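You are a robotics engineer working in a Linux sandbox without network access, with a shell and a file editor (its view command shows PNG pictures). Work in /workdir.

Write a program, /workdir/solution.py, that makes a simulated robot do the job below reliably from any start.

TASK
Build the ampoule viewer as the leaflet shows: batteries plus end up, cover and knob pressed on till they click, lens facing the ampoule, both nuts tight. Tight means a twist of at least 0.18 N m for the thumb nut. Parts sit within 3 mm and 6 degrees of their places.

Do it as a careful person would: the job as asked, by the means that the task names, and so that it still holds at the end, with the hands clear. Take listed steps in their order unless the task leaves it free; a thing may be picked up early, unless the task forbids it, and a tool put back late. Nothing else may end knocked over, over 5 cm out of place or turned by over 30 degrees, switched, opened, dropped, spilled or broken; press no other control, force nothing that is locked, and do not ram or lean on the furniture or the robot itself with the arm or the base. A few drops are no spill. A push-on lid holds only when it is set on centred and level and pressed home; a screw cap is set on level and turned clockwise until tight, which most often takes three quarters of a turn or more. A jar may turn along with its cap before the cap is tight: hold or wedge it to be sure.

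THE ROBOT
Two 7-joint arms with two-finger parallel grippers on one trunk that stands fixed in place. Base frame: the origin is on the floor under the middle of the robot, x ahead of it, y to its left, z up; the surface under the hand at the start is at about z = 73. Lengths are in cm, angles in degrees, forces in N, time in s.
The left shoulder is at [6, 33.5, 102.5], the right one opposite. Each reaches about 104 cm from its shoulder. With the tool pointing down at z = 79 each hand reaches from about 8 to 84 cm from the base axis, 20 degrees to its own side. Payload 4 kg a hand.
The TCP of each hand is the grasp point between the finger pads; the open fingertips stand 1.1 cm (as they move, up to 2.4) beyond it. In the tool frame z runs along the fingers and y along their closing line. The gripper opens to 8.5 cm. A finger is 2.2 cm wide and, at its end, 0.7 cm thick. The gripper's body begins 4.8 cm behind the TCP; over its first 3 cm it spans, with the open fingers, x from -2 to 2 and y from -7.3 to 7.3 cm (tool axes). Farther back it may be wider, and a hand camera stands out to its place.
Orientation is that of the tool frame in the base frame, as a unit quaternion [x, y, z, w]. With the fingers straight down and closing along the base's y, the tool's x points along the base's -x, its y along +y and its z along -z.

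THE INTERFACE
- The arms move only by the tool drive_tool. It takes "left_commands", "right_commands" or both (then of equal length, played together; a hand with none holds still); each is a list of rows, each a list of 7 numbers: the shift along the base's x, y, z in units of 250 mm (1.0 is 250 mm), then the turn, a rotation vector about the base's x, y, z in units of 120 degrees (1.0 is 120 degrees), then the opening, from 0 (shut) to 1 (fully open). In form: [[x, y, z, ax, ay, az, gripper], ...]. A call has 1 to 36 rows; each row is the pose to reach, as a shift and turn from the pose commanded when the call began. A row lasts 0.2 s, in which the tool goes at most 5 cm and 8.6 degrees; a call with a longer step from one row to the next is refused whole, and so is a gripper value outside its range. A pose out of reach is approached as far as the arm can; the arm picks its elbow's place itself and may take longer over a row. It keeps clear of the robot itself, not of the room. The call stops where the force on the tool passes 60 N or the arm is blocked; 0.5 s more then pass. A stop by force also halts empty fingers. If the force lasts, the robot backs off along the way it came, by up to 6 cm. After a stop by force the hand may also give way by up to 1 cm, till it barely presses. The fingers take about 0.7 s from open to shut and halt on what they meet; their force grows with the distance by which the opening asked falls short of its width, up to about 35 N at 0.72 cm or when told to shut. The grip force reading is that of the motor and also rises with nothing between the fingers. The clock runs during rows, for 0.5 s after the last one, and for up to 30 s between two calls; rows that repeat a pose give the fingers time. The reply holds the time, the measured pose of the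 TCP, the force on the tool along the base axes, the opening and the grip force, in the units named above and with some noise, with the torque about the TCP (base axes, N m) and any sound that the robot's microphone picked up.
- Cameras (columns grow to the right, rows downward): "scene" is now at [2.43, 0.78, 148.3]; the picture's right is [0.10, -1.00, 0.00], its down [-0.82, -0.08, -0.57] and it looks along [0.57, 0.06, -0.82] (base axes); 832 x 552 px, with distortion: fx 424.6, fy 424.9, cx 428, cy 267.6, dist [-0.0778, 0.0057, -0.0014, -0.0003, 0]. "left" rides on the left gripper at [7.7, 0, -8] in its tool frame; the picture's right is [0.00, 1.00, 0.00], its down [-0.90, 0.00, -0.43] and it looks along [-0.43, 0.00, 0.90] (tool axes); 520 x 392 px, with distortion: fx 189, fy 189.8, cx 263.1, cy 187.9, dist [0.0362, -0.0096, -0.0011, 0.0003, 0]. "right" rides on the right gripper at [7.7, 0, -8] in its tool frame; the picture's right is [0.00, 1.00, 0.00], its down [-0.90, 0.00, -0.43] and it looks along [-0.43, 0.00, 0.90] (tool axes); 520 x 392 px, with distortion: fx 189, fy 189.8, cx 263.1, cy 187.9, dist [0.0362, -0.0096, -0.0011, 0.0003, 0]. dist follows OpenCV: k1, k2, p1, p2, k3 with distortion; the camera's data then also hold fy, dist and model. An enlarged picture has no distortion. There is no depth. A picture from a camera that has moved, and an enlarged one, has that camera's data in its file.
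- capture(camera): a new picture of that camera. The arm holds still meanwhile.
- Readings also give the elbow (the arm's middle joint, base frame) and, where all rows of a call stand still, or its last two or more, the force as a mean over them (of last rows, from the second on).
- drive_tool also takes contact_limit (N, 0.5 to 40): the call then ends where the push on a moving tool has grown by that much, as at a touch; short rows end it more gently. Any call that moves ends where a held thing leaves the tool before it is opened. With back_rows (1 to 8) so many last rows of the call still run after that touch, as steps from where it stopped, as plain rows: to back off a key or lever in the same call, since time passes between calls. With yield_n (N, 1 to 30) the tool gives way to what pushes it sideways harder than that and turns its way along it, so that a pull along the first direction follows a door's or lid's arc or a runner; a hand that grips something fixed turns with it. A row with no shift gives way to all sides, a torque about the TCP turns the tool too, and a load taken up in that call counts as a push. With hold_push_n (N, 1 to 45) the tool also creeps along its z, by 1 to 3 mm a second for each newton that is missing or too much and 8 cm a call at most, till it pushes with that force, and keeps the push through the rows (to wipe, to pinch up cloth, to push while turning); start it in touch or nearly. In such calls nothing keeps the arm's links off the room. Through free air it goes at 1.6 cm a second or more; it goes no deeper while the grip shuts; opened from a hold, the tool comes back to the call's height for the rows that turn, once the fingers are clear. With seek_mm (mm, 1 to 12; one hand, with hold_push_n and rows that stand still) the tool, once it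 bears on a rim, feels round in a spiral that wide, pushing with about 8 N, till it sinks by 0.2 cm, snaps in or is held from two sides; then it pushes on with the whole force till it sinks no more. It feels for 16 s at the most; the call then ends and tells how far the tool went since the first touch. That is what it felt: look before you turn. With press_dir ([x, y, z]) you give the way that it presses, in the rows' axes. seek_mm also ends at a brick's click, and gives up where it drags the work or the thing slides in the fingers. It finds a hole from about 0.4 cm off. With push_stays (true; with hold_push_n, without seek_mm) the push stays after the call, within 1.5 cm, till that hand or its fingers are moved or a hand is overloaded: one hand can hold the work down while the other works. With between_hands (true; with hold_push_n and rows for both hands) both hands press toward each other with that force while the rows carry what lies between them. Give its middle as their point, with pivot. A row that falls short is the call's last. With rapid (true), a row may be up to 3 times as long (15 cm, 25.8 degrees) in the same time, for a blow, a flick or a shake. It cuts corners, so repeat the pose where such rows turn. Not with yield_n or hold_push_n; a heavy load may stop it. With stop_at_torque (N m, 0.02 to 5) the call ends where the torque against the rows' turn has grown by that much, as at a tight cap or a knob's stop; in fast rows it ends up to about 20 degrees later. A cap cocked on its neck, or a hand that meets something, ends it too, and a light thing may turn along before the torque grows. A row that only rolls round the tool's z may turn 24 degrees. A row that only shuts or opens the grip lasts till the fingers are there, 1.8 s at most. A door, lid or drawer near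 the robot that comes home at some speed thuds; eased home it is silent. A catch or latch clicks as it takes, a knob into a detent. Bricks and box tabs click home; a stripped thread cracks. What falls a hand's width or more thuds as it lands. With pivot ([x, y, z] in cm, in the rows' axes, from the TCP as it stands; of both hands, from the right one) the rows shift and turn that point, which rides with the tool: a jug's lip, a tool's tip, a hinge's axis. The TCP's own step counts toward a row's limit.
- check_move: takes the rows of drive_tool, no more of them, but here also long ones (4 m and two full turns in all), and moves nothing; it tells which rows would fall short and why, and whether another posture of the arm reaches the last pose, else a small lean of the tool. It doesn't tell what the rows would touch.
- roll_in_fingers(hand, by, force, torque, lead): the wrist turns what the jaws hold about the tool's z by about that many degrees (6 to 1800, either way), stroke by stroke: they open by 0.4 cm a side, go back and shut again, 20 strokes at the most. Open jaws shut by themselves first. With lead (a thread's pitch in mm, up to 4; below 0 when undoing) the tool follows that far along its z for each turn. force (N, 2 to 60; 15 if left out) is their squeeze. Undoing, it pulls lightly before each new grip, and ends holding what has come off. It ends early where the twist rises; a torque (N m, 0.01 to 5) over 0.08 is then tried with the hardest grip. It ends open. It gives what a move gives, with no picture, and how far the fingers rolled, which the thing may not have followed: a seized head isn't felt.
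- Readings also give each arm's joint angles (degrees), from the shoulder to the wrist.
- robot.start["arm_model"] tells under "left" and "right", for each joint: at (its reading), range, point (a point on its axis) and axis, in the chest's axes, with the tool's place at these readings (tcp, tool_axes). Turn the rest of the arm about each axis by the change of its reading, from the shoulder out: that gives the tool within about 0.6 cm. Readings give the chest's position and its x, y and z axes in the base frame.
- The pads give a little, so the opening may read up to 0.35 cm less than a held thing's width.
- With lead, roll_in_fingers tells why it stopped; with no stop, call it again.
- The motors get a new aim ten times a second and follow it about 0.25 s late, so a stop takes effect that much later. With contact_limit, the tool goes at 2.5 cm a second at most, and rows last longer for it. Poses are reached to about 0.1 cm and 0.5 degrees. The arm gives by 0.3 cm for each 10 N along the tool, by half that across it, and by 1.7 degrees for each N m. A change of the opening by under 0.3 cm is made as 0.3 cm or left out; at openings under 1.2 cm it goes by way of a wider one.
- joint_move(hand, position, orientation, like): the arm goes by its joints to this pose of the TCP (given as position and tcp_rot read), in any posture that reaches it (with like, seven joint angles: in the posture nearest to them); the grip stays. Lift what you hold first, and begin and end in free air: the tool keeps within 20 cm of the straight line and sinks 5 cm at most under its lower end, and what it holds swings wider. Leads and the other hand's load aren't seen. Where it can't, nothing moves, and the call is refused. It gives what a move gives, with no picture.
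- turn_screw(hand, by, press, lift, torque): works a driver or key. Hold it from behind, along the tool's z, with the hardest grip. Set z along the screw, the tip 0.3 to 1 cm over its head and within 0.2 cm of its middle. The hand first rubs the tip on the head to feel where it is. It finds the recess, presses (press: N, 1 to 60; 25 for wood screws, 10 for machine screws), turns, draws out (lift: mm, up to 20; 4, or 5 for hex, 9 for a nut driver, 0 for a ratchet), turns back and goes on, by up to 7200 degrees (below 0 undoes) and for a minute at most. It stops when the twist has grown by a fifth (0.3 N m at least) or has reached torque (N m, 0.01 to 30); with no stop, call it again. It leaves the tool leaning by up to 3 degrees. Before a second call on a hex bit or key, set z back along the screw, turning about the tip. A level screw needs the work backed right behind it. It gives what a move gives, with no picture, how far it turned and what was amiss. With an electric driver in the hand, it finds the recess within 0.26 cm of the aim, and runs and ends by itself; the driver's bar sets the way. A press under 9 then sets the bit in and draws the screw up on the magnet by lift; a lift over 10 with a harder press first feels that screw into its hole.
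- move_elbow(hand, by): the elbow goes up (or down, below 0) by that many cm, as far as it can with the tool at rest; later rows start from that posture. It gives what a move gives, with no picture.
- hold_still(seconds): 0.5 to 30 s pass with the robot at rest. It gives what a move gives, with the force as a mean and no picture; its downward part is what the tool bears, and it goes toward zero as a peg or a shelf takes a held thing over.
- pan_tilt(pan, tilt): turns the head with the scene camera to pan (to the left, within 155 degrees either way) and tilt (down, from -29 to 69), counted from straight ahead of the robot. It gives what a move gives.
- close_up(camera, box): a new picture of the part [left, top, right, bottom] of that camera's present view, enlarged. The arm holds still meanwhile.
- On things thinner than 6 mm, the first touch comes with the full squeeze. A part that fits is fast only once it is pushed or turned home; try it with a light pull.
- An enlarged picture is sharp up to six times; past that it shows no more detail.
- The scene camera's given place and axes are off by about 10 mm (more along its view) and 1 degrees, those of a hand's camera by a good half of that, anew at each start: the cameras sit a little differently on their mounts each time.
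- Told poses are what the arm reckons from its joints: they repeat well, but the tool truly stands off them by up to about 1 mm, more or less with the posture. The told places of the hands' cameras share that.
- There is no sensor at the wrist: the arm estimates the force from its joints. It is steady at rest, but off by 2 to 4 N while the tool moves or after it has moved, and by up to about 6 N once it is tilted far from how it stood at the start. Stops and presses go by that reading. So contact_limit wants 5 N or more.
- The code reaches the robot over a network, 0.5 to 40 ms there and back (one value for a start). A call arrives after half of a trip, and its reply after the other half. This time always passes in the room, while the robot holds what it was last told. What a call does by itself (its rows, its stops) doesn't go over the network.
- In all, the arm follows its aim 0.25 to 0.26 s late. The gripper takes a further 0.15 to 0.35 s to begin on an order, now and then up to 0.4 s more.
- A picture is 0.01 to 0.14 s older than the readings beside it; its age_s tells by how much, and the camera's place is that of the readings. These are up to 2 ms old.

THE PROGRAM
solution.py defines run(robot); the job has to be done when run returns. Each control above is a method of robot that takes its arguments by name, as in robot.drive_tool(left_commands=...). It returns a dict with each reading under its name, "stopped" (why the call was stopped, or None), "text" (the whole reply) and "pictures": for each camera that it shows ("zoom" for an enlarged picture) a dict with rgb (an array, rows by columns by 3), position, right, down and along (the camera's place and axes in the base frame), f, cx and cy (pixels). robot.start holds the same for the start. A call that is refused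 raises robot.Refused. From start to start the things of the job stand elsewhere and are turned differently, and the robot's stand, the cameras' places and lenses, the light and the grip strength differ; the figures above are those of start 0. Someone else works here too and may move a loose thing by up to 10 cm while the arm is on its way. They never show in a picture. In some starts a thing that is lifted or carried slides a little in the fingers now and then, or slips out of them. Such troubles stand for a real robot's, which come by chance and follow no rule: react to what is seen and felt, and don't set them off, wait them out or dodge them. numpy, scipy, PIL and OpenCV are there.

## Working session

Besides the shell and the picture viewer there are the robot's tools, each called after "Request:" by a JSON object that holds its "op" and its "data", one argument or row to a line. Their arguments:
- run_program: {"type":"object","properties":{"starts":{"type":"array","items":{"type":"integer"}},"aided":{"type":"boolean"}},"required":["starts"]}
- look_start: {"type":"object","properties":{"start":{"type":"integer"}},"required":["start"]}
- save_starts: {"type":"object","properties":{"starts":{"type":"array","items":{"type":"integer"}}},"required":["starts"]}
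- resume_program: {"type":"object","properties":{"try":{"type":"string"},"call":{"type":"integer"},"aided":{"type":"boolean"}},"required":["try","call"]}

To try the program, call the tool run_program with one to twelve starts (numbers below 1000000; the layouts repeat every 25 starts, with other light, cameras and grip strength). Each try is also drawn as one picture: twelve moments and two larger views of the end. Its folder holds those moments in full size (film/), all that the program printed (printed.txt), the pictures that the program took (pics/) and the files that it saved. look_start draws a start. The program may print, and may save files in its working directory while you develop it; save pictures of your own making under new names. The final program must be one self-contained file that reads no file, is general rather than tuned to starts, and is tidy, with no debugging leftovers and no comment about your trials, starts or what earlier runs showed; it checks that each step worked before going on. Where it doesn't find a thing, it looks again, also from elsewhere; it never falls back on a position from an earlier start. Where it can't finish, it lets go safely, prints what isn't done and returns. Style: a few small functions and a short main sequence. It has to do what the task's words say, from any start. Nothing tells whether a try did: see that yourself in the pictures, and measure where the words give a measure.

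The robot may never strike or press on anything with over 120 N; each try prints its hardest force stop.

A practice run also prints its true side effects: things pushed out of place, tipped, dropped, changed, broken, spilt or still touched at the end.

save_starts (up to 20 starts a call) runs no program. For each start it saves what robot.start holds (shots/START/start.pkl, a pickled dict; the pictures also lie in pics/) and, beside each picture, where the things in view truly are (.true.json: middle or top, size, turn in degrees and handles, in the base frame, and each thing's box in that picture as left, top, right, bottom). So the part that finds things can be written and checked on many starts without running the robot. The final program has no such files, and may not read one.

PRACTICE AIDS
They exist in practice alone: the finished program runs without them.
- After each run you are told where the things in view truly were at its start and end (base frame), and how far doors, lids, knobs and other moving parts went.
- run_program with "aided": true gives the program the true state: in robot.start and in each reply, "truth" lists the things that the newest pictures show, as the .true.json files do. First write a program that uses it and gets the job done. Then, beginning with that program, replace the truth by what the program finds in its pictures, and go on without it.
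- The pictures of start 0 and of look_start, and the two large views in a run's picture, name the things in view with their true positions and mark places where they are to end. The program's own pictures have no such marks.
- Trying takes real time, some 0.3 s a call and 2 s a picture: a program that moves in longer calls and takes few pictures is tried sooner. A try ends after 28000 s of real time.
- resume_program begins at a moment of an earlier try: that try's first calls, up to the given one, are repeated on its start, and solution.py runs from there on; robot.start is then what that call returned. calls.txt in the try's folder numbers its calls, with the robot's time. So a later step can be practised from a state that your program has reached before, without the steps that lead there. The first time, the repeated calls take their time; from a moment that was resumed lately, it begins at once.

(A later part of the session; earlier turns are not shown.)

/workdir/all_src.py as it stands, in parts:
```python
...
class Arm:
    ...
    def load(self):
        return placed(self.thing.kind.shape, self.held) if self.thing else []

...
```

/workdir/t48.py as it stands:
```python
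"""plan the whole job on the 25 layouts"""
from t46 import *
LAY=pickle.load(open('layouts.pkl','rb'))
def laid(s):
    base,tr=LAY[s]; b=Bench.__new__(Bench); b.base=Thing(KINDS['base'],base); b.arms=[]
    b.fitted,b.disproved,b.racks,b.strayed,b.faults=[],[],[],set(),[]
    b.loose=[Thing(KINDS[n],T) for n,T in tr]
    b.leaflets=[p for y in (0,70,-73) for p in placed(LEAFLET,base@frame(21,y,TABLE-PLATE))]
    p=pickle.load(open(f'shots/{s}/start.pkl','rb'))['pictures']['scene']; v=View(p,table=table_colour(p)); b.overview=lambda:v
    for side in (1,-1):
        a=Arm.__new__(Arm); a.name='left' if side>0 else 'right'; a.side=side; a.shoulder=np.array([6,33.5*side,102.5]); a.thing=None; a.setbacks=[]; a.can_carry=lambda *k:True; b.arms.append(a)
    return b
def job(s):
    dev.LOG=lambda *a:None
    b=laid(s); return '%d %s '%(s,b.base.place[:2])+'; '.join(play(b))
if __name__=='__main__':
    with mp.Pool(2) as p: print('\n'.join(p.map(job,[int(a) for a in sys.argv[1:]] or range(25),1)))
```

```bash
cd /workdir; cat src/e_bench.py; cat t46.py; cat hook.py; cat build.py
```

```text
# ---------------------------------------------------------------- the bench and what is known of it

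LEAFLET = placed([box(0.3, 41.5, 0, 30.5)], frame(pitch=15))


class Bench:
    def __init__(self, robot):
        self.robot, self.arms = robot, [Arm(robot, 'left'), Arm(robot, 'right')]
        self.lens, self.fix, self.table = robot.start['pictures']['scene'], np.eye(4), None
        self.base, self.fitted, self.loose, self.disproved, self.racks = None, [], [], [], []
        self.leaflets, self.strayed, self.faults, self.stale = [], set(), [], True

    def obstacles(self, but=None):
        away = [but] + [arm.thing for arm in self.arms]
        return solids(thing for thing in [self.base, *self.fitted, *self.loose] if thing not in away) + self.racks

    def places(self, x, y, radius, gap):
        """Places on the table or the plate, before the leaflets."""
        places = grid(radius, gap) + [x, y, TABLE]
        places[distance(self.base.shape[0], places + [0, 0, 0.8]) < -0.5, 2] = PLATE
        return places[~hidden(self.leaflets, np.array([0, y, TABLE + 1]), places + [0, 0, 1], 1)]

    def searches(self, name, view, places):
        """Each way in which a thing may rest, with a view and the places to try. A part that has strayed may also
        lie on a low, flat thing."""
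        if name not in self.strayed:
            return [(view, KINDS[name], places)]
        flats = [p for p in self.obstacles() if not p.round and p.half[:2].min() > 1.5 and p.at[2, 3] + p.half[2] < PLATE + 1]
        tops = [(places * [1, 1, 0] + [0, 0, p.at[2, 3] + p.half[2]], p) for p in flats if p.colour != 'plate']
        raised = np.vstack([places, *(points[distance(piece, points) < 0.1] for points, piece in tops)])
        return [(view, kind, places if kind.stand else raised) for kind in [KINDS[name], *STRAYS] if kind.name == name]

    def tiles(self):
        """The table round the base, patch by patch: the corners of the room above it, and its places."""
        middles = [self.base.place[:2] + (x, y) for x in (11, -19) for y in (0, -32, 32)]
        return [(corners([box(34, 36, TABLE, TABLE + 8, x=x, y=y)]), self.places(x, y, 17, 0.5)) for x, y in middles]

    def make_way(self, arm=None):
        for other in self.arms:
            if other is not arm:
                other.park()

    def overview(self):
        self.make_way()
        self.lens = self.robot.capture(camera='scene')['pictures']['scene']
        self.table = table_colour(self.lens)
        return View(self.lens, self.fix, self.table)

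    def close_view(self, points):
        return View(zoom(self.robot, 'scene', View(self.lens, self.fix).pose, self.lens, points), self.fix, self.table)

    def find_base(self):
        """Find the base from the head; gives the close view of it and the base's frame in that camera's."""
        view = self.overview()
        found = [thing for y in (-15, 20) for thing in search(view, KINDS['base'], grid(18, 0.75) + [58, y, TABLE], most=1)]
        self.base = max(found, key=lambda thing: thing.rating, default=None)
        LOG('base', [(SHOW(t.pose), round(float(t.rating), 2)) for t in found])  #DBG
        if not found or self.base.rating < 0.4:
            raise Trouble('the base is not to be seen')
        view = self.close_view(corners(self.base.shape, 2))
        return view, base_seen(view, self.base.pose, 5.2, 1.5, 0.15)

    def calibrate(self):
        """Find how each camera sits on its mount, from its views of the base; then the leaflets, and whatever
        stands on the base."""
        scene, seen = self.find_base()
        for arm in self.arms:
            views = []
            self.make_way(arm)
            for yaw, y in ((15, 8), (15, -6), (100, -6), (185, 8)):
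                arm.travel(arm.leaned(self.base.pose @ frame(-3, y * arm.side, 21, yaw * arm.side) @ tool(2, 0, 0)))
                views.append(arm.look(corners(self.base.shape[:1], 1.5)))
            arm.fix, arm.base = mount_of(views, self.base.pose)
            self.base.pose = arm.base
            LOG('calib', arm.name, SHOW(arm.fix), SHOW(arm.base), [round(float(agreement([v], self.base.shape)), 2) for v in views])  #DBG
            if agreement(views, self.base.shape) < 0.5:
                raise Trouble(f'the {arm.name} hand does not see the base clearly')
        scene.mount(inv(scene.told) @ self.base.pose @ inv(seen))
        fit([scene], BASE, self.base.pose, np.zeros(6), 0.1, fix_spreads=[1, 1, 1.5, 1, 1, 1])
        self.fix = inv(scene.told) @ scene.pose
        LOG('scene fix', SHOW(self.fix), agreement([scene], self.base.shape))  #DBG
        self.find_leaflets()
        self.check_plate(views)

    def find_leaflets(self):
        """They stand in a row behind the base; the middle one may be off to a side."""
        middle, left, right = (placed(LEAFLET, self.base.pose @ frame(21, y, TABLE - PLATE)) for y in (0, 70, -73))
        shifts = grid(10, 0.4) * [0.3, 1, 0] + [1, 0, 0]
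        shift = shifts[edge_score(View(self.lens, self.fix), middle, shifts, 0.4).argmax()]
        self.leaflets = placed(middle, frame(*shift)) + left + right
        LOG('leaflet', SHOW(frame(*shift + [21, 0, 0])))  #DBG

    def check_plate(self, views):
        """From the head, a part on the plate may not show against the battery box."""
        places = self.places(*self.base.shape[0].at[:2, 3], 14, 0.4)
        kinds = [kind for kind in KINDS.values() if kind.name in GRIPS and not kind.stand]
        found = discover([(view, kind, places[places[:, 2] > TABLE]) for view in views for kind in kinds], [self.base], [])
        LOG('plate', [(t.name, SHOW(t.pose), round(float(t.rating), 2)) for t in found])  #DBG
        self.loose = [thing for thing in found if thing.rating > 0.55]

    def survey(self):
        """Find the loose things anew from the head; those that it cannot see now are remembered."""
        view, (x, y, _) = self.overview(), self.base.place
        wide = [(view, self.places(x + 5, y + k, 25, 0.75)) for k in (-30, 0, 30)]
        close = [(self.close_view(room), places) for room, places in self.tiles()]
        known, patches = [self.base, *self.fitted], {'bar': wide, 'vial': close + wide}
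        found = discover([job for name in KINDS for patch in patches.get(name, close) for job in self.searches(name, *patch)],
                         known, self.disproved)
        unseen = [thing for thing in self.loose if not any(map(thing.overlaps, found))]
        self.loose, self.stale = [], False
        for thing in sorted(found + unseen, key=lambda thing: -thing.rating * (0.6 if thing in unseen else 1)):
            if sum(other.name == thing.name for other in known + self.loose) < thing.kind.count:
                self.loose.append(thing)
        LOG('survey', '; '.join('%s%s %.1f,%.1f,%.1f %d r%d' % (t.name, '?' * (t in unseen) + '_' * bool(t.kind.righted), *t.place, yaw_of(t.pose), 100 * t.rating) for t in self.loose))  #DBG

    def sweep(self, name):
        """Look for a thing with the hands' cameras, from two sides, beginning where it was last missed."""
        missed = [self.base, *(thing for thing in self.disproved if thing.name == name)][-1]
        for room, places in sorted(self.tiles(), key=lambda tile: norm(tile[0].mean(0) - missed.place)):
            x, y, _ = room.mean(0)
            arm = self.arms[int(y < 0)]
            self.make_way(arm)
            for yaw in (35, 200):
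                arm.travel(arm.leaned(tool(min(x, TURNING), y, 103, yaw * arm.side) @ frame(x=6)))
                view = arm.look(room)
                found = discover(self.searches(name, view, places), [self.base, *self.fitted, *self.loose], self.disproved)
                LOG('sweep', name, x, y, [(SHOW(t.pose), round(float(t.rating), 2)) for t in found])  #DBG
                self.loose += [thing for thing in found if thing.rating > CLEAR]
                if self.named(name):
                    return

    def named(self, name):
        return [thing for thing in self.loose if thing.name == name]

    def find(self, name):
        if not self.named(name):
            self.strayed.add(name)
            self.survey()
        if not self.named(name):
            self.sweep(name)
        if not self.named(name):
            self.disproved = []
            raise Trouble(f'no {name} is to be seen')
        return self.named(name)

    def disprove(self, thing):
        self.loose.remove(thing)
        self.disproved.append(thing)
        self.strayed.add(thing.name)


def base_seen(view, base, depth, radius, tolerance):
    """The base's frame in a camera's, from a guess that may be off by a depth along the view and a radius across it."""
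    along = (base[:3, 3] - view.eye) / norm(base[:3, 3] - view.eye)
    starts = [snap(view, BASE, frame(*k * along) @ base, radius, (-3, -1.5, 0, 1.5, 3), tolerance) for k in np.linspace(-depth, depth, 8)]
    fits = [fit([view], BASE, T, [1, 1, 1, 1.5, 1.5, 2], 2 * tolerance) for T in starts]
    LOG('fits', [round(float(agreement([view], placed(BASE, T))), 2) for T in fits])  #DBG
    return view.back @ max(fits, key=lambda T: agreement([view], placed(BASE, T)))


def mount_of(views, base):
    """The correction of a hand camera's mount and the base's frame, from views of the base from several sides."""
    base = frame(*base[:2, 3], PLATE, yaw_of(base))
    seen = [base_seen(view, base, 2.6, 4.5, 0.3) for view in views]

    def misses(x):
        each = [step_of(inv(base @ frame(*x[6:8], 0, x[8])) @ view.told @ nudge(x[:6]) @ T) for view, T in zip(views, seen)]
        return np.r_[np.ravel(np.array(each) * [1, 1, 1, 15, 15, 15]), x[:6] * [0.05, 0.05, 0.05, 3, 3, 3]]

    x = least_squares(misses, np.zeros(9), loss='soft_l1', f_scale=0.1).x
    for view in views:
        view.mount(nudge(x[:6]))
    base = fit(views, BASE, base @ frame(*x[6:8], 0, x[8]), [1, 1, 0.02, 0.1, 0.1, 2], 0.3, fix_spreads=[0.5] * 3 + [0.6] * 3)
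    return inv(views[0].told) @ views[0].pose, base
"""plan the whole job offline"""
from t34 import *
def play(b):
    out=[]
    for step in STEPS:
        for _ in range(6):
            if not b.named(step.name): out.append('MISSING '+step.name); break
            try: h,last=next_hold(b,step)
            except Trouble as e: out.append('FAIL '+step.name); break
            t=h.thing; b.racks+=t.stand
            if last:
                if h.cost>8 or tilt_of(h.grasp)<155: out.append('%s %.0f %s L%.0f'%(t.name,h.cost,h.arm.name[0],np.degrees(np.arcsin(-h.grasp[2,0]))))
                b.loose.remove(t); t.kind,t.pose=bare(t.kind),h.put; b.fitted.append(t); break
            out.append('aside %s(%.0f,%.0f) %.0f'%(t.name,*t.place[:2],h.cost)); t.kind,t.pose=bare(t.kind),h.put
    return out
def job(a):
    r,extra=a; b=full(r)
    for n,T in extra: b.loose=[t for t in b.loose if t.name!=n]+[Thing(KINDS[n],T)]
    return r+' '+'; '.join(play(b))
if __name__=='__main__':
    with mp.Pool(2) as p: print('\n'.join(p.map(job,[('024_start12',[('lens',frame(53.3,2.2,74.6,-72)),('stalk',frame(77.1,-7.9,73))]),('024_start13',[]),('024_start16',[('bar',frame(78.5,45.8,73,107))]),('024_start14',[]),('024_start17',[('bar',frame(80,50,73,80))])])))


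import time as _time, pickle as _pickle, traceback as _tb
np.set_printoptions(precision=3, suppress=True, linewidth=200)
_N = [0]
def LOG(*a):
    with open('log.txt', 'a') as f:
        print(f'[{_N[0]}]', *[round(float(x), 3) if isinstance(x, (float, np.floating)) else x for x in a], file=f)
def SHOW(T):
    e = Rotation.from_matrix(T[:3, :3]).as_euler('ZYX', degrees=True)
    return '(%.2f %.2f %.2f | %.1f %.1f %.1f)' % (*T[:3, 3], *e)
_K = [0]
def KEEP(view, shape, text, k=''):
    im = np.ascontiguousarray(view.rgb.astype(np.uint8)[:, :, ::-1])
    P, D = outline(shape, view.eye, 7 / view.scale(shape[0].at[:3, 3]), view.blockers)
    for u in view.project(P):
        if abs(u).max() < 5000: cv2.circle(im, tuple(np.round(u * 16).astype(int).tolist()), 10, (255, 0, 255), -1, cv2.LINE_AA, 4)
    cv2.putText(im, f'{_N[0]} {text}', (3, 16), 0, .6, (0, 0, 255), 2, cv2.LINE_AA)
    cv2.imwrite(f'k{_N[0]:03d}{k}_{text.replace(" ", "_")}.jpg', im)
    _pickle.dump(dict(told=view.told, pose=view.pose, f=view.f, centre=view.centre, rgb=view.rgb.astype(np.uint8), table=view.table, blockers=[tuple(p) for p in view.blockers], shape=[tuple(p) for p in shape]), open(f'k{_N[0]:03d}{k}.pkl', 'wb'))
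class _Spy:
    def __init__(s, r): s._r = r; s.start = r.start; s.Refused = r.Refused; s.truth = r.start.get('truth')
    def __getattr__(s, n):
        def f(**k):
            t = _time.time(); r = getattr(s._r, n)(**k); _N[0] += 1
            if 'truth' in r: s.truth = r['truth']
            if n not in ('close_up', 'capture'):
                h = k.get('hand') or ('left' if 'left_commands' in k else 'right')
                rows = k.get(h + '_commands')
                std = ('time_s', 'left', 'right', 'chest', 'head')
                extra = ' / '.join(l for l in r.get('text', '').split('\n') if not l.startswith(std))
                LOG('  .', n[:5], h[0], {a: b for a, b in k.items() if 'commands' not in a and a != 'hand'} or '', f'{len(rows)}r' if rows else '', 't', r.get('time_s'), r.get(h + '_position'), 'F', r.get(h + '_wrist_force'), 'w', r.get(h + '_width'), r.get(h + '_finger_force'), 'j7', r.get(h + '_joint angles', [0])[-1], extra)
            return r
        return f
_run = run
def run(robot):
    t = _time.time()
    try:
        _run(_Spy(robot))
    except Exception:
        LOG(_tb.format_exc()[-700:])
    finally:
        LOG('real time', _time.time() - t, 'cpu', _time.process_time())
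import glob,sys
src=''.join(open(f).read() for f in sorted(glob.glob('/workdir/src/*.py')))
if sys.argv[1:]==['final']:
    src=''.join(l for l in src.splitlines(True) if '#DBG' not in l)
else:
    src+=''.join(open(f).read() for f in sys.argv[1:])+open('/workdir/hook.py').read()
open('/workdir/solution.py','w').write(src)
compile(src,'solution.py','exec')
```

```bash
cd /workdir; cat src/c_view.py src/c_wfind.py; cat r.sh l.sh v.sh m.py ed.py
```

```text
# ---------------------------------------------------------------- pictures and fitting

STILL = np.zeros((1, 3))      # a list of shifts that holds no other than none


class View:
    """One picture with its camera. `told` is the camera's given frame, `fix` the correction of its mount.
    A hand's camera is `near`: it shows faint edges well, but colours in the hand's own shade."""

    def __init__(self, picture, fix=np.eye(4), table=None, near=False):
        self.told = np.eye(4)
        axes = np.column_stack([picture['right'], picture['down'], picture['along']])
        self.told[:3, :3], self.told[:3, 3] = Rotation.from_matrix(axes).as_matrix(), picture['position']
        self.f, self.centre = picture['f'], np.array([picture['cx'], picture['cy']])
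        self.rgb = np.asarray(picture['rgb'], np.float32)
        if 'dist' in picture:
            given = np.array([[self.f, 0, self.centre[0]], [0, picture['fy'], self.centre[1]], [0, 0, 1]])
            wanted = given.copy()
            wanted[1, 1] = self.f
            self.rgb = cv2.undistort(self.rgb, given, np.array(picture['dist']), None, wanted)
        self.size = np.array(self.rgb.shape[1::-1])
        self.table, self.near = table, near
        self.blockers, self.blurs, self.masks = [], {}, {}
        self.mount(fix)

    def mount(self, fix):
        self.pose = self.told @ fix
        self.eye, self.back = self.pose[:3, 3], inv(self.pose)

    def project(self, points):
        p = apply(self.back, points)
        return self.centre + self.f * p[..., :2] / np.maximum(p[..., 2:], 0.1)

    def on_level(self, pixels, z):
        ray = np.c_[(pixels - self.centre) / self.f, np.ones(len(pixels))] @ self.pose[:3, :3].T
        return self.eye + ray * (z - self.eye[2]) / np.minimum(ray[:, 2:], -1e-3)

    def inside(self, pixels, border=3):
        return ((pixels > border) & (pixels < self.size - 1 - border)).all(-1)

    def scale(self, point):
        """Pixels to the centimetre at a point."""
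        return self.f / max(apply(self.back, point)[2], 1)

    def blurred(self, sigma):
        sigma = round(2 * sigma) / 2
        if sigma not in self.blurs:
            self.blurs[sigma] = cv2.GaussianBlur(self.rgb, (0, 0), sigma)
        return self.blurs[sigma]

    def mask(self, colour):
        """How well each pixel has a colour, by its red and blue against green and its brightness against the table's."""
        if colour not in self.masks:
            red, green, blue = cv2.split(np.log((self.blurred(1) + 12) / np.float32(self.table + 12)))
            tint = np.dstack([red - green, blue - green, (red + green + blue) / 3])
            misses = [(np.maximum(np.float32(r[:3]) - tint, tint - np.float32(r[3:])) * np.float32([25, 25, 6])).max(2)
                      for r in COLOURS[colour]]
            self.masks[colour] = np.clip(1 - np.min(misses, 0) / (4 if self.near else 1), 0, 1)
        return self.masks[colour]

    def normals(self, points, ways):
        """The directions across some edges in the picture, and how long each bit of edge looks (up to 1)."""
        d = self.project(points + 0.01 * ways) - self.project(points)
        return np.c_[-d[:, 1], d[:, 0]] / (norm(d)[:, None] + 1e-9), np.minimum(norm(d) / np.quantile(norm(d), 0.9), 1)


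def sample(image, pixels):
    pixels = pixels.astype(np.float32)
    return cv2.remap(image, pixels[..., 0], pixels[..., 1], cv2.INTER_LINEAR, borderMode=cv2.BORDER_REPLICATE)


def edge_gaps(view, shape, reach, others=()):
    """For the shape's edges: points, pixels per cm of their motion, pixels to the picture's edge, weights."""
    middle = shape[0].at[:3, 3]
    gap = max(5 / view.scale(middle), 0.06)
    points, ways = outline(shape, view.eye, gap, [*view.blockers, *others])
    keep = view.inside(view.project(points))
    points, ways = points[keep], ways[keep]
    if not len(points):
        return points, points, np.zeros(0), np.zeros(0)
    pixels, (normal, length) = view.project(points), view.normals(points, ways)
    reach = max(reach * view.scale(middle), 2.0)
    stride = max(1.0, reach / 10)
    offsets = np.arange(-np.ceil(reach / stride) - 2, np.ceil(reach / stride) + 3) * stride
    line = pixels[:, None] + offsets[:, None] * normal[:, None]
    image = view.blurred(min(0.8 * stride, 3))
    profile = sum(sample(image, line + k * normal[:, None, ::-1] * [1, -1]) for k in (-2, 0, 2)) / 3
    slope = norm(profile[:, 2:] - profile[:, :-2])
    before, here, after = slope[:, :-2], slope[:, 1:-1], slope[:, 2:]
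    contrast = here / (norm(profile[:, 2:-2]) + 40)
    merit = np.sqrt(contrast) * ((here >= before) & (here > after)) * np.exp(-(offsets[2:-2] / reach) ** 2)
    best = (np.arange(len(points)), merit.argmax(1))
    shift = 0.5 * (after - before)[best] / np.maximum((2 * here - before - after)[best], 1e-6)
    weight = length * np.clip(contrast[best] / 0.06 - 0.25, 0, 1) * (merit[best] > 0)
    lever = np.stack([((view.project(points + 0.01 * a) - pixels) * normal).sum(1) for a in np.eye(3)], 1) / 0.01
    gaps = offsets[2:-2][best[1]] + stride * np.clip(shift, -0.5, 0.5)
    usual = np.quantile(np.abs(gaps[weight > 0]), 0.6) if weight.any() else 0
    return points, lever, gaps, weight / (1 + (gaps / max(2.5 * usual, 0.25 * reach, 0.8)) ** 2) ** 2


def rows_for(T, points, lever):
    """How the edges move in the picture as the frame T is nudged."""
    local = lever @ T[:3, :3]
    return np.c_[local, np.cross(apply(inv(T), points), local)]


def fit(views, shape, T, spreads, reach=0.5, others=(), fix_spreads=None, prior=None):
    """The frame at which a shape's edges meet those of the pictures, held near `prior` by `spreads` (cm, degrees).
    With fix_spreads the mount of the views' camera is fitted too."""
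    prior = T if prior is None else prior
    sigmas = np.r_[spreads, np.zeros(6) if fix_spreads is None else fix_spreads] * np.tile([1, 1, 1] + [np.pi / 180] * 3, 2)
    stiff = np.maximum(sigmas, 1e-6) ** -2
    fix = inv(views[0].told) @ views[0].pose
    for span in [*np.geomspace(reach, 0.06, 6 + int(6 * reach)), 0.06, 0.06]:
        hessian = np.diag(stiff)
        pull = -stiff * np.r_[step_of(inv(prior) @ T), step_of(fix) * (fix_spreads is not None)]
        for view in views:
            points, lever, gaps, weight = edge_gaps(view, placed(shape, T), span, others)
            rows = np.c_[rows_for(T, points, lever), -rows_for(view.pose, points, lever)]
            hessian += 0.25 * (rows.T * weight) @ rows
            pull += 0.25 * (rows.T * weight) @ gaps
        step = np.linalg.solve(hessian, pull)
        T = T @ nudge(step[:6])
        if fix_spreads is not None:
            fix = fix @ nudge(step[6:])
            for view in views:
                view.mount(fix)
    return T


def edge_score(view, shape, shifts, tolerance, others=(), faint=False):
    """For each shift of a placed shape: how much of its outline lies within `tolerance` cm of an edge (0 to 1).
    With `faint`, an edge counts by how much it stands out from the picture on either side of it."""
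    def contrast(off):
        a, b = (sample(image, pixels + (off + side) * width * across) for side in (1, -1))
        return norm(a - b) / (norm(a + b) / 2 + 40)

    scale = view.scale(shape[0].at[:3, 3])
    points, ways = outline(shape, view.eye, max(2 * tolerance, 3 / scale), [*view.blockers, *others])
    if len(points) < 6:
        return np.zeros(len(shifts))
    points, ways = points[::1 + len(points) // 200], ways[::1 + len(points) // 200]
    width = max(tolerance * scale, 1.2)
    across, length = view.normals(points, ways)
    pixels, image = view.project(points + shifts[:, None]), view.blurred(0.6 * width)
    seen = view.inside(pixels) * length
    edged = np.tanh(contrast(0) / (0.03 + contrast(4) + contrast(-4) if faint else 0.12)) ** 2
    return (edged * seen).sum(1) / np.maximum(seen.sum(1), 0.6 * length.sum())


def agreement(views, shape, others=()):
    """How closely a placed shape's outline lies on the edges of some views (0 to 1)."""
    return np.mean([edge_score(view, shape, STILL, 0.04, others)[0] for view in views])


def grid(radius, gap):
    x, y = np.meshgrid(*[np.arange(-radius, radius + 1e-6, gap)] * 2)
    return np.c_[x.ravel(), y.ravel(), 0 * x.ravel()]


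def snap(view, shape, T, radius, turns=(0,), tolerance=0.25, others=()):
    """The level shift and turn of the frame T that lays a shape's outline best on the picture's edges."""
    shifts = grid(radius, tolerance)
    scores = np.array([edge_score(view, placed(shape, T @ frame(yaw=turn)), shifts, tolerance, others) for turn in turns])
    turn, shift = np.unravel_index(scores.argmax(), scores.shape)
    return frame(*shifts[shift]) @ T @ frame(yaw=turns[turn])


def surface(view, shape, others=(), count=9):
    """Points on the coloured faces of a placed shape that the view shows, and the name of each one's colour."""
    points, names = [], []
    for piece in shape:
        if piece.colour:
            slack = -min(0.15, 0.3 * piece.half.max())
            outer = view.project(corners([piece]))
            u, v = np.meshgrid(*np.linspace(outer.min(0), outer.max(0), count + 2)[1:-1].T)
            far = apply(view.pose, 200 * np.c_[(np.c_[u.ravel(), v.ravel()] - view.centre) / view.f, np.ones(u.size)])
            reach = entry(piece, view.eye, far)
            hit = np.isfinite(entry(piece, view.eye, far, slack))
            hit &= ~(np.min([entry(p, view.eye, far) for p in shape if p.solid], 0) < reach - 1e-6)
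            points += list(view.eye + (far[hit] - view.eye) * reach[hit, None])
            names += [piece.colour] * hit.sum()
    points = np.reshape(points, (-1, 3))
    seen = ~hidden([*view.blockers, *others], view.eye, points, 0.04)
    return points[seen], np.array(names, str)[seen]


def match(view, shape, others):
    """How well a placed shape's outline and colours lie on those of a view (0 to 1)."""
    return agreement([view], shape, others) * colour_score(view, *surface(view, shape, others), STILL)[0]


def table_colour(picture):
    view = View(picture)
    pixels = view.project(grid(24, 0.5) * [1, 1.8, 1] + [54, 0, TABLE])
    colours = sample(view.rgb, pixels[view.inside(pixels)][None])[0]
    lit = norm(colours) > 0.8 * np.median(norm(colours))
    plain = lit & (colours.max(1) < 250) & (colours[:, 0] > colours[:, 2])
    return np.median(colours[plain if plain.sum() > 100 else lit], 0)


# ---------------------------------------------------------------- finding things

SURE = 0.3      # the least rating of a thing that is really there
PLAIN = 0.35    # the same from close by
CLEAR = 0.45    # a rating that leaves little doubt


class Thing:
    def __init__(self, kind, pose):
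        self.name, self.kind, self.pose, self.rating = kind.name, kind, pose, 1.0

    @property
    def shape(self):
        return placed(self.kind.shape + self.kind.stand, self.pose)

    @property
    def stand(self):
        return placed(self.kind.stand, self.pose)

    @property
    def place(self):
        return self.pose[:3, 3]

    def covers(self, other):
        middle = corners(other.kind.shape).mean(0)
        core = apply(other.pose, [middle, middle if other.kind.stand else [0, 0, 0.6]])
        return other.name != 'base' and any(distance(p, core).min() < 0.4 for p in placed(self.kind.shape, self.pose) if p.solid)

    def overlaps(self, other):
        return self.covers(other) or other.covers(self)


def alike(kind, pose, step=15):
    """The frames in which a thing of a kind looks as it does at a pose."""
    return [pose @ frame(yaw=turn) for turn in range(0, 360, kind.period or step)]


def colour_score(view, points, names, shifts):
    """For each shift of some points: how well the picture has their colours there (0 to 1)."""
    score = np.full(len(shifts), float(len(points) > 0))
    for name in set(names):
        pixels = view.project(points[names == name] + shifts[:, None])
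        seen = view.inside(pixels)
        share = (sample(view.mask(name), pixels) * seen).sum(1) / np.maximum(seen.sum(1), 0.6 * seen.shape[1])
        score *= np.minimum(1.15 * share, 1) ** 0.75
    return score


def surroundings(view, shape, others):
    """Points on the ground round a placed shape that the view shows."""
    angle = spread(np.pi, 0.25)
    ring = np.c_[np.cos(angle), np.sin(angle), 0 * angle]
    ring /= (norm(ring) if shape[0].round else np.abs(ring).max(1))[:, None]
    points = apply(shape[0].at, ring * (shape[0].half + 0.6) - [0, 0, shape[0].half[2] - 0.4])
    return points[~hidden([*shape, *view.blockers, *others], view.eye, points, 0.2)]


def likeness(view, shape, shifts, tolerance, others=(), faint=False):
    """For each shift of a placed shape: how well its colours, its outline and its surroundings agree with a view."""
    score = colour_score(view, *surface(view, shape, others, 6), shifts)
    good = score > 0.2
    score[~good] = 0
    if good.any():
        ring = surroundings(view, shape, others)
        ground = colour_score(view, ring, np.full(len(ring), 'ground'), shifts[good]) if len(ring) else 0.7
        score[good] *= edge_score(view, shape, shifts[good], tolerance, others, faint) * (0.3 + 0.7 * ground)
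    return score


def rate(view, thing, others):
    """How well a view shows a thing. Colours that the other things explain count for little."""
    points, names = surface(view, placed(thing.kind.shape, thing.pose), others, 6)
    shares = [np.mean(hidden([p for p in others if p.colour and set(COLOURS[p.colour]) & set(COLOURS[name])],
                             view.eye, view.eye + 3 * (points[names == name] - view.eye), 0.15)) for name in set(names)]
    odds = thing.kind.odds * (1 - 0.8 * max(shares, default=0) ** 2)
    return odds * likeness(view, thing.shape, STILL, 0.06, others, view.near)[0]


def refine(view, thing, others):
    """Fit a resting thing to a view, either way round where its ends differ little, and rate it."""
    options = []
    if thing.kind.righted and thing.kind.period:
        thing.pose = snap(view, thing.kind.shape, thing.pose, 0.72, range(0, thing.kind.period, 8), 0.12, others)
    for flip in range(0, thing.kind.period or 1, 180):
        thing.pose = fit([view], thing.kind.shape + thing.kind.stand, thing.pose @ frame(yaw=flip),
                         [0.5, 0.5, 0, 0, 0, 8 * bool(thing.kind.period)], 0.4, others)
        options.append((rate(view, thing, others), thing.pose))
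    thing.rating, thing.pose = max(options, key=lambda option: option[0])
    return thing


def search(view, kind, places, others=(), most=2, tolerance=0.3):
    """The likeliest things of a kind that rest on the given places of the ground."""
    middle, rise, radius = np.r_[places.mean(0)[:2], TABLE], [0, 0, kind.rise], kind.shape[0].half[:2].max()
    turns, found = np.arange(0, kind.period or 1, min(np.degrees(4 * tolerance / radius), 15)), []
    scores = np.array([likeness(view, Thing(kind, frame(*middle + rise, turn)).shape, places - middle, tolerance) for turn in turns])
    while len(found) < most and scores.max() > 0.2:
        turn, place = np.unravel_index(scores.argmax(), scores.shape)
        scores[:, norm(places - places[place]) < max(radius, 1.5)] = 0
        found.append(refine(view, Thing(kind, frame(*places[place] + rise, turns[turn])), others))
    return found


def solids(things):
    return [piece for thing in things for piece in thing.shape if piece.solid]


def discover(searches, known, disproved):
    """The things besides the known ones that some views show; each search is a view, a kind and the places to try."""
    def lacking(kind):
        return kind.count - sum(thing.name == kind.name for thing in things)

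    things = list(known)
    found = [(thing, view) for view, kind, places in searches if lacking(kind)
             for thing in search(view, kind, places, solids(known), lacking(kind) + 4)
             if not any(other.kind.shape is kind.shape and thing.overlaps(other) for other in disproved)]
    found.sort(key=lambda option: (list(KINDS).index(option[0].name), -option[0].rating))
    for least in (0.8, 0.6, CLEAR, SURE):
        for thing, view in found:
            if thing.rating > least and lacking(thing.kind) and not any(map(thing.overlaps, things)):
                thing.rating = rate(view, thing, solids(things))
                things += [thing] * bool(thing.rating > least)
    REJ[:] = [t for t, v in found if not any(map(t.overlaps, things)) and setattr(t, 'rating', rate(v, t, solids(things))) is None]  #DBG
    return things[len(known):]
REJ = []  #DBG
#!/bin/bash
# r.sh run: the recovery story
W=${W:-150} ./l.sh $1 | grep -E "INJECT|TROUBLE|TRUTH|==|sweep.*\[\(|plan .*_|Error|line|real time|fall short" | awk '{k=$0; sub(/^\[[0-9]+\] /,"",k); if (!(k in seen) || k ~ /TROUBLE/) print; seen[k]=1}' | grep -v "was dropped$" | sed "s/TROUBLE the/!/; s/INJECT drop/DROP/; s/cost [0-9.]* w [0-9.]*//; s/\(\.[0-9]\)[0-9]/\1/g; s/ -\?180.0)/)/g; s/\/workdir\/runs\///"
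#!/bin/bash
# l.sh run [all]: the log without (or with) the robot's calls
for f in /workdir/runs/$1*/log.txt; do echo "== $f"; if [ -z "$2" ]; then grep -v "  \. " $f | cut -c1-${W:-230}; else cut -c1-${W:-260} $f; fi; done
#!/bin/bash
# v.sh run from to : the full log between two calls, shortened
W=400 ./l.sh $1 all | awk -F'[][]' -v a=$2 -v b=$3 '($2>=a && $2<=b)' | grep -v "aim error" | sed "s/; the commanded pose.*//; s/the force on the tool changed by as much as was asked/TOUCH/; s/'contact_limit'/cl/; s/ (left hand)//; s/ (right hand)//; s/  \. drive//" | cut -c1-${W:-190}
import sys,glob,cv2,numpy as np,os
# usage: m.py cols scale run:pattern ...   montage of kept overlays (kNNN) or pictures (pNNN)
cols=int(sys.argv[1]);sc=float(sys.argv[2]);fs=[]
for a in sys.argv[3:]:
    r,ps=a.split(':');d=glob.glob('/workdir/runs/'+r)[0]
    for p in ps.split(','):
        fs+=sorted(glob.glob(f'{d}/pics/{p[1:]}*.png') if p[0]=='p' else glob.glob(f'{d}/film/{p[1:]}*') if p[0]=='f' else glob.glob(f'{d}/{p}*.jpg'))
ims=[cv2.resize(cv2.imread(f),(int(520*sc),int(392*sc)),interpolation=cv2.INTER_AREA) for f in fs];h,w=ims[0].shape[:2]
M=np.zeros((h*((len(ims)+cols-1)//cols),w*cols,3),np.uint8)
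for k,i in enumerate(ims): M[k//cols*h:k//cols*h+h,k%cols*w:k%cols*w+w]=i
if os.path.exists('/workdir/m1.png'): os.remove('/workdir/m1.png')
cv2.imwrite('/workdir/m1.png',M);print([f.split('/')[-1] for f in fs])
def sub(f,a,b):
    f='/workdir/src/'+f; s=open(f).read(); assert s.count(a)==1,(f,a,s.count(a)); open(f,'w').write(s.replace(a,b))
def cut(f,a,b,new):
    f='/workdir/src/'+f; s=open(f).read(); i=s.index(a); j=s.index(b,i) if b else len(s); open(f,'w').write(s[:i]+new+s[j:])
```

```bash
cd /workdir; export OMP_NUM_THREADS=1; python3 build.py; cat t34.py; python3 - <<'E'
import pickle,numpy as np
np.set_printoptions(precision=1,suppress=True)
L=pickle.load(open('layouts.pkl','rb'))
for s in (18,22,24):
    b,tr=L[s]
    print(s,b[:3,3],np.degrees(np.arctan2(b[1,0],b[0,0])).round(1))
    print('  ','; '.join('%s %.1f,%.1f y%.0f'%(n,T[0,3],T[1,3],np.degrees(np.arctan2(T[1,0],T[0,0]))) for n,T in tr if n!='vial'))
for s in range(25):
    b,tr=L[s]
    print(s,b[:2,3],'; '.join('%s %.1f,%.1f y%.0f'%(n[0],T[0,3],T[1,3],np.degrees(np.arctan2(T[1,0],T[0,0]))) for n,T in tr if 'panel' in n))
E
time python3 t48.py 18 22 24
```

```text
"""coverage of plans for fallen kinds at the stage of their step"""
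from t18 import *
import dev
def full(d):
    dev.LOG=lambda *a:None
    b=bench_of(d); k0=b.robot.k
    f=f'/tmp/loose_{d}.pkl'
    if os.path.exists(f): b.loose=[Thing(KINDS[n],T) for n,T in pickle.load(open(f,'rb'))]
    else: b.survey(); pickle.dump([(t.name,t.pose) for t in b.loose if t.rating>.5],open(f,'wb'))
    b.robot.k=k0; v=b.overview(); b.overview=lambda:v
    for side in (1,-1):
        a=Arm.__new__(Arm); a.name='left' if side>0 else 'right'; a.side=side; a.shoulder=np.array([6,33.5*side,102.5]); a.thing=None; a.setbacks=[]; a.can_carry=lambda *k:True; b.arms.append(a)
    return b
def stage(b,keep,k):
    b.loose=list(keep); b.fitted=[]; b.racks=[]
    for s in STEPS[:k+1]:
        t=next(iter(b.named(s.name)),None)
        if t: b.loose.remove(t); b.racks+=t.stand
        if s is not STEPS[k]: b.fitted.append(Thing(bare(KINDS[s.name]),b.base.pose@s.seat))
def cases(b,n,seed=1):
    rng=np.random.default_rng(seed); keep=list(b.loose)
    for i,k in enumerate(STRAYS+[KINDS[n] for n in ('battery','cup','nut','knob','cover','stalk','lens')]):
        step=max(j for j,s in enumerate(STEPS) if s.name==k.name)
        for _ in range(n):
            stage(b,keep,step)
            while True:
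                x,y=b.base.place[:2]+[rng.uniform(-20,14),rng.uniform(-20,20)]
                z=PLATE if distance(b.base.shape[0],np.array([x,y,73.8]))<0 else TABLE
                t=Thing(k,frame(x,y,z,rng.uniform(0,360)))
                P=np.vstack([skin(p,.4) for p in t.shape]); P=P[P[:,2]>z+.1]
                if clearances(P,b.obstacles()).min()>.05: break
            b.loose.append(t); yield i,k,t,STEPS[step]
def one(d):
    b=full(d); out={}; fails=[]; t0=time.process_time()
    for i,k,t,step in cases(b,N):
        b.loose=[u for u in b.loose if u is t or u.name!=t.name]; b.strayed={t.name}
        try:
            h,last=next_hold(b,step)
            r='n' if h.thing is not t else 'D' if last else 'R' if tilt_of(h.put)>45 else 'c'
        except Trouble: r='-'
        out.setdefault(f'{k.name}{i}',[]).append(r)
        if r=='-': fails.append('%s%d(%.0f,%.0f,%d)'%(k.name,i,*(t.place-b.base.place)[:2],yaw_of(t.pose)))
    A=sum(out.values(),[])
    return '%s %.0fs fail %d/%d n %d\n '%(d,time.process_time()-t0,A.count('-'),len(A),A.count('n'))+' '.join(k+':'+''.join(v) for k,v in out.items())+'\n '+' '.join(fails)
N=int(os.environ.get('N',4))
if __name__=='__main__':
    with mp.Pool(2) as p: print('\n'.join(p.map(one,sys.argv[1:])))
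18 [68.8  2.5 74.6] 0.0
   post 59.0,33.0 y-90; post 58.9,27.4 y-90; post 58.9,21.8 y-90; black panel 78.9,5.6 y-92; white panel 78.4,-7.6 y-92; bar 68.6,39.2 y97; battery 40.3,11.3 y144; battery 84.3,34.8 y-84; cup 48.8,-19.9 y15; stalk 74.0,-16.7 y170; lens 53.0,5.8 y118; ampoule 59.7,-28.8 y-82; nut 45.5,-4.7 y-77; nut 61.7,-35.7 y-103; cover 83.9,-28.3 y-109; knob 45.3,-31.4 y-52; block 58.3,-23.0 y-77
22 [58.8  2.5 74.6] 0.0
   post 61.7,29.0 y-125; post 58.5,24.4 y-125; post 55.3,19.9 y-125; black panel 66.6,7.1 y-95; white panel 65.4,-6.0 y-95; bar 74.7,39.8 y168; battery 40.2,-1.5 y122; battery 73.7,13.0 y-15; cup 63.2,-35.0 y17; stalk 71.6,-19.2 y165; lens 45.6,8.1 y-123; ampoule 52.8,-28.3 y-103; nut 39.3,-16.4 y-118; nut 74.9,-2.7 y-100; cover 63.6,-16.8 y4; knob 34.0,3.3 y61; block 54.2,-22.5 y-104
24 [68.8 -2.5 74.6] 0.0
   post 48.0,24.1 y-73; post 49.7,18.8 y-73; post 51.3,13.4 y-73; black panel 76.2,5.5 y-78; white panel 78.9,-7.4 y-78; bar 75.6,32.8 y-96; battery 66.1,15.1 y123; battery 64.3,32.3 y-72; cup 63.8,-39.3 y120; stalk 51.3,6.0 y178; lens 53.7,-9.2 y-154; ampoule 72.1,-31.9 y-69; nut 51.2,-18.7 y-85; nut 53.8,-38.2 y-143; cover 41.6,-17.5 y101; knob 51.4,-1.2 y-32; block 70.0,-26.3 y-69
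0 [58.8  7.5] b 69.9,16.2 y-87; w 70.6,3.0 y-87
1 [58.8  2.5] b 70.7,10.3 y-91; w 70.4,-2.9 y-91
2 [58.8  7.5] b 67.2,16.0 y-94; w 66.2,2.8 y-94
3 [63.8 -2.5] b 70.4,7.8 y-86; w 71.4,-5.4 y-86
4 [58.8  2.5] b 71.9,9.8 y-97; w 70.4,-3.3 y-97
5 [58.8  2.5] b 67.3,4.8 y-91; w 67.1,-8.4 y-91
6 [58.8 -2.5] b 67.8,1.5 y-87; w 68.5,-11.7 y-87
7 [63.8 -2.5] b 71.9,-9.4 y-94; w 71.0,-22.5 y-94
8 [58.8  7.5] b 65.9,13.2 y-90; w 65.8,0.0 y-90
9 [58.8 12.5] b 67.2,21.1 y-92; w 66.6,7.9 y-92
10 [58.8  2.5] b 68.9,14.0 y-78; w 71.6,1.1 y-78
11 [58.8  7.5] b 68.7,11.9 y-93; w 67.9,-1.3 y-93
12 [58.8 -7.5] b 69.0,-0.5 y-85; w 70.1,-13.7 y-85
13 [58.8 -7.5] b 69.6,-3.8 y-90; w 69.6,-17.0 y-90
14 [63.8  7.5] b 71.6,20.2 y-84; w 73.0,7.0 y-84
15 [58.8  2.5] b 69.9,10.6 y-90; w 70.0,-2.6 y-90
16 [58.8 12.5] b 66.0,26.3 y-85; w 67.2,13.2 y-85
17 [58.8 12.5] b 65.9,26.1 y-85; w 67.0,13.0 y-85
18 [68.8  2.5] b 78.9,5.6 y-92; w 78.4,-7.6 y-92
19 [58.8 12.5] b 66.2,19.5 y-88; w 66.7,6.3 y-88
20 [58.8  2.5] b 71.1,11.8 y-79; w 73.5,-1.1 y-79
21 [58.8  7.5] b 68.6,15.8 y-91; w 68.4,2.6 y-91
22 [58.8  2.5] b 66.6,7.1 y-95; w 65.4,-6.0 y-95
23 [63.8 12.5] b 72.2,18.1 y-94; w 71.4,5.0 y-94
24 [68.8 -2.5] b 76.2,5.5 y-78; w 78.9,-7.4 y-78
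18 [68.8  2.5] FAIL black panel; aside stalk(74,-17) 0; FAIL white panel; battery 9 l L20; aside cover(84,-28) 9
22 [58.8  2.5] battery 12 l L-10; FAIL lens; aside nut(75,-3) 6
24 [68.8 -2.5] aside battery(66,15) 0; FAIL black panel; FAIL white panel; aside bar(76,33) 4
real	0m24.804s
user	0m43.851s
sys	0m0.209s
```

Request:
{"op": "look_start", "data": {
  "start": 22
}}

```text
time_s: 0.0
left_position: [50.85, 19.21, 104.81]
left_tcp_rot: [-0.001, 1.0, -0.001, 0.001]
left_wrist_force: [0.0, 0.0, 0.0]
left_moment: [0.0, 0.0, 0.0]
left_width: 8.53
left_finger_force: 0.0
left_joint angles: [-12.4, 30.0, -49.9, 76.8, 22.6, 83.2, 143.7]
left_elbow: [25.91, 38.2, 139.18]
right_position: [42.04, -18.43, 109.7]
right_tcp_rot: [-0.002, 1.0, 0.001, 0.001]
right_wrist_force: [0.0, 0.0, 0.0]
right_moment: [0.0, 0.0, 0.0]
right_width: 8.53
right_finger_force: 0.1
right_joint angles: [-20.9, 18.6, -59.4, 84.2, 16.0, 86.1, 141.9]
right_elbow: [17.69, -38.39, 142.52]
chest position: [0.0, -0.0, 102.46]
chest axes: [[1.0, 0.0004, 0.0], [-0.0004, 1.0, 0.0], [0.0, 0.0, 1.0]]
head pan, tilt: [6.0, 55.9]
pictures: runs/027_start22/pics/000_scene.png, runs/027_start22/pics/000_right.png, runs/027_start22/pics/000_left.png
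```

Request:
{"op": "look_start", "data": {
  "start": 24
}}

```text
time_s: 0.0
left_position: [40.77, 21.27, 114.02]
left_tcp_rot: [0.0, 1.0, 0.0, 0.0]
left_wrist_force: [0.0, 0.0, 0.0]
left_moment: [0.0, 0.0, 0.0]
left_width: 8.53
left_finger_force: 0.1
left_joint angles: [10.0, 7.6, -10.0, 81.2, 1.3, 91.4, 160.1]
left_elbow: [11.52, 32.62, 144.2]
right_position: [41.94, -18.89, 112.35]
right_tcp_rot: [0.0, 1.0, 0.0, 0.0]
right_wrist_force: [0.0, 0.0, 0.0]
right_moment: [0.0, 0.0, 0.0]
right_width: 8.53
right_finger_force: 0.0
right_joint angles: [-8.2, 13.0, -38.4, 80.4, 8.1, 89.3, 150.4]
right_elbow: [14.9, -35.03, 143.58]
chest position: [-0.0, -0.01, 102.46]
chest axes: [[1.0, 0.0, 0.0], [0.0, 1.0, 0.0], [0.0, 0.0, 1.0]]
head pan, tilt: [3.7, 53.0]
pictures: runs/028_start24/pics/000_scene.png, runs/028_start24/pics/000_right.png, runs/028_start24/pics/000_left.png
```

```bash
cd /workdir; python3 - <<'E'
import cv2,numpy as np
a=cv2.imread('runs/027_start22/pics/000_scene.png');b=cv2.imread('runs/028_start24/pics/000_scene.png')
cv2.imwrite('m1.png',np.vstack([cv2.resize(x[60:400,130:730],None,fx=1.7,fy=1.7,interpolation=cv2.INTER_CUBIC) for x in (a,b)]))
E
```

```text
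(no output)
```

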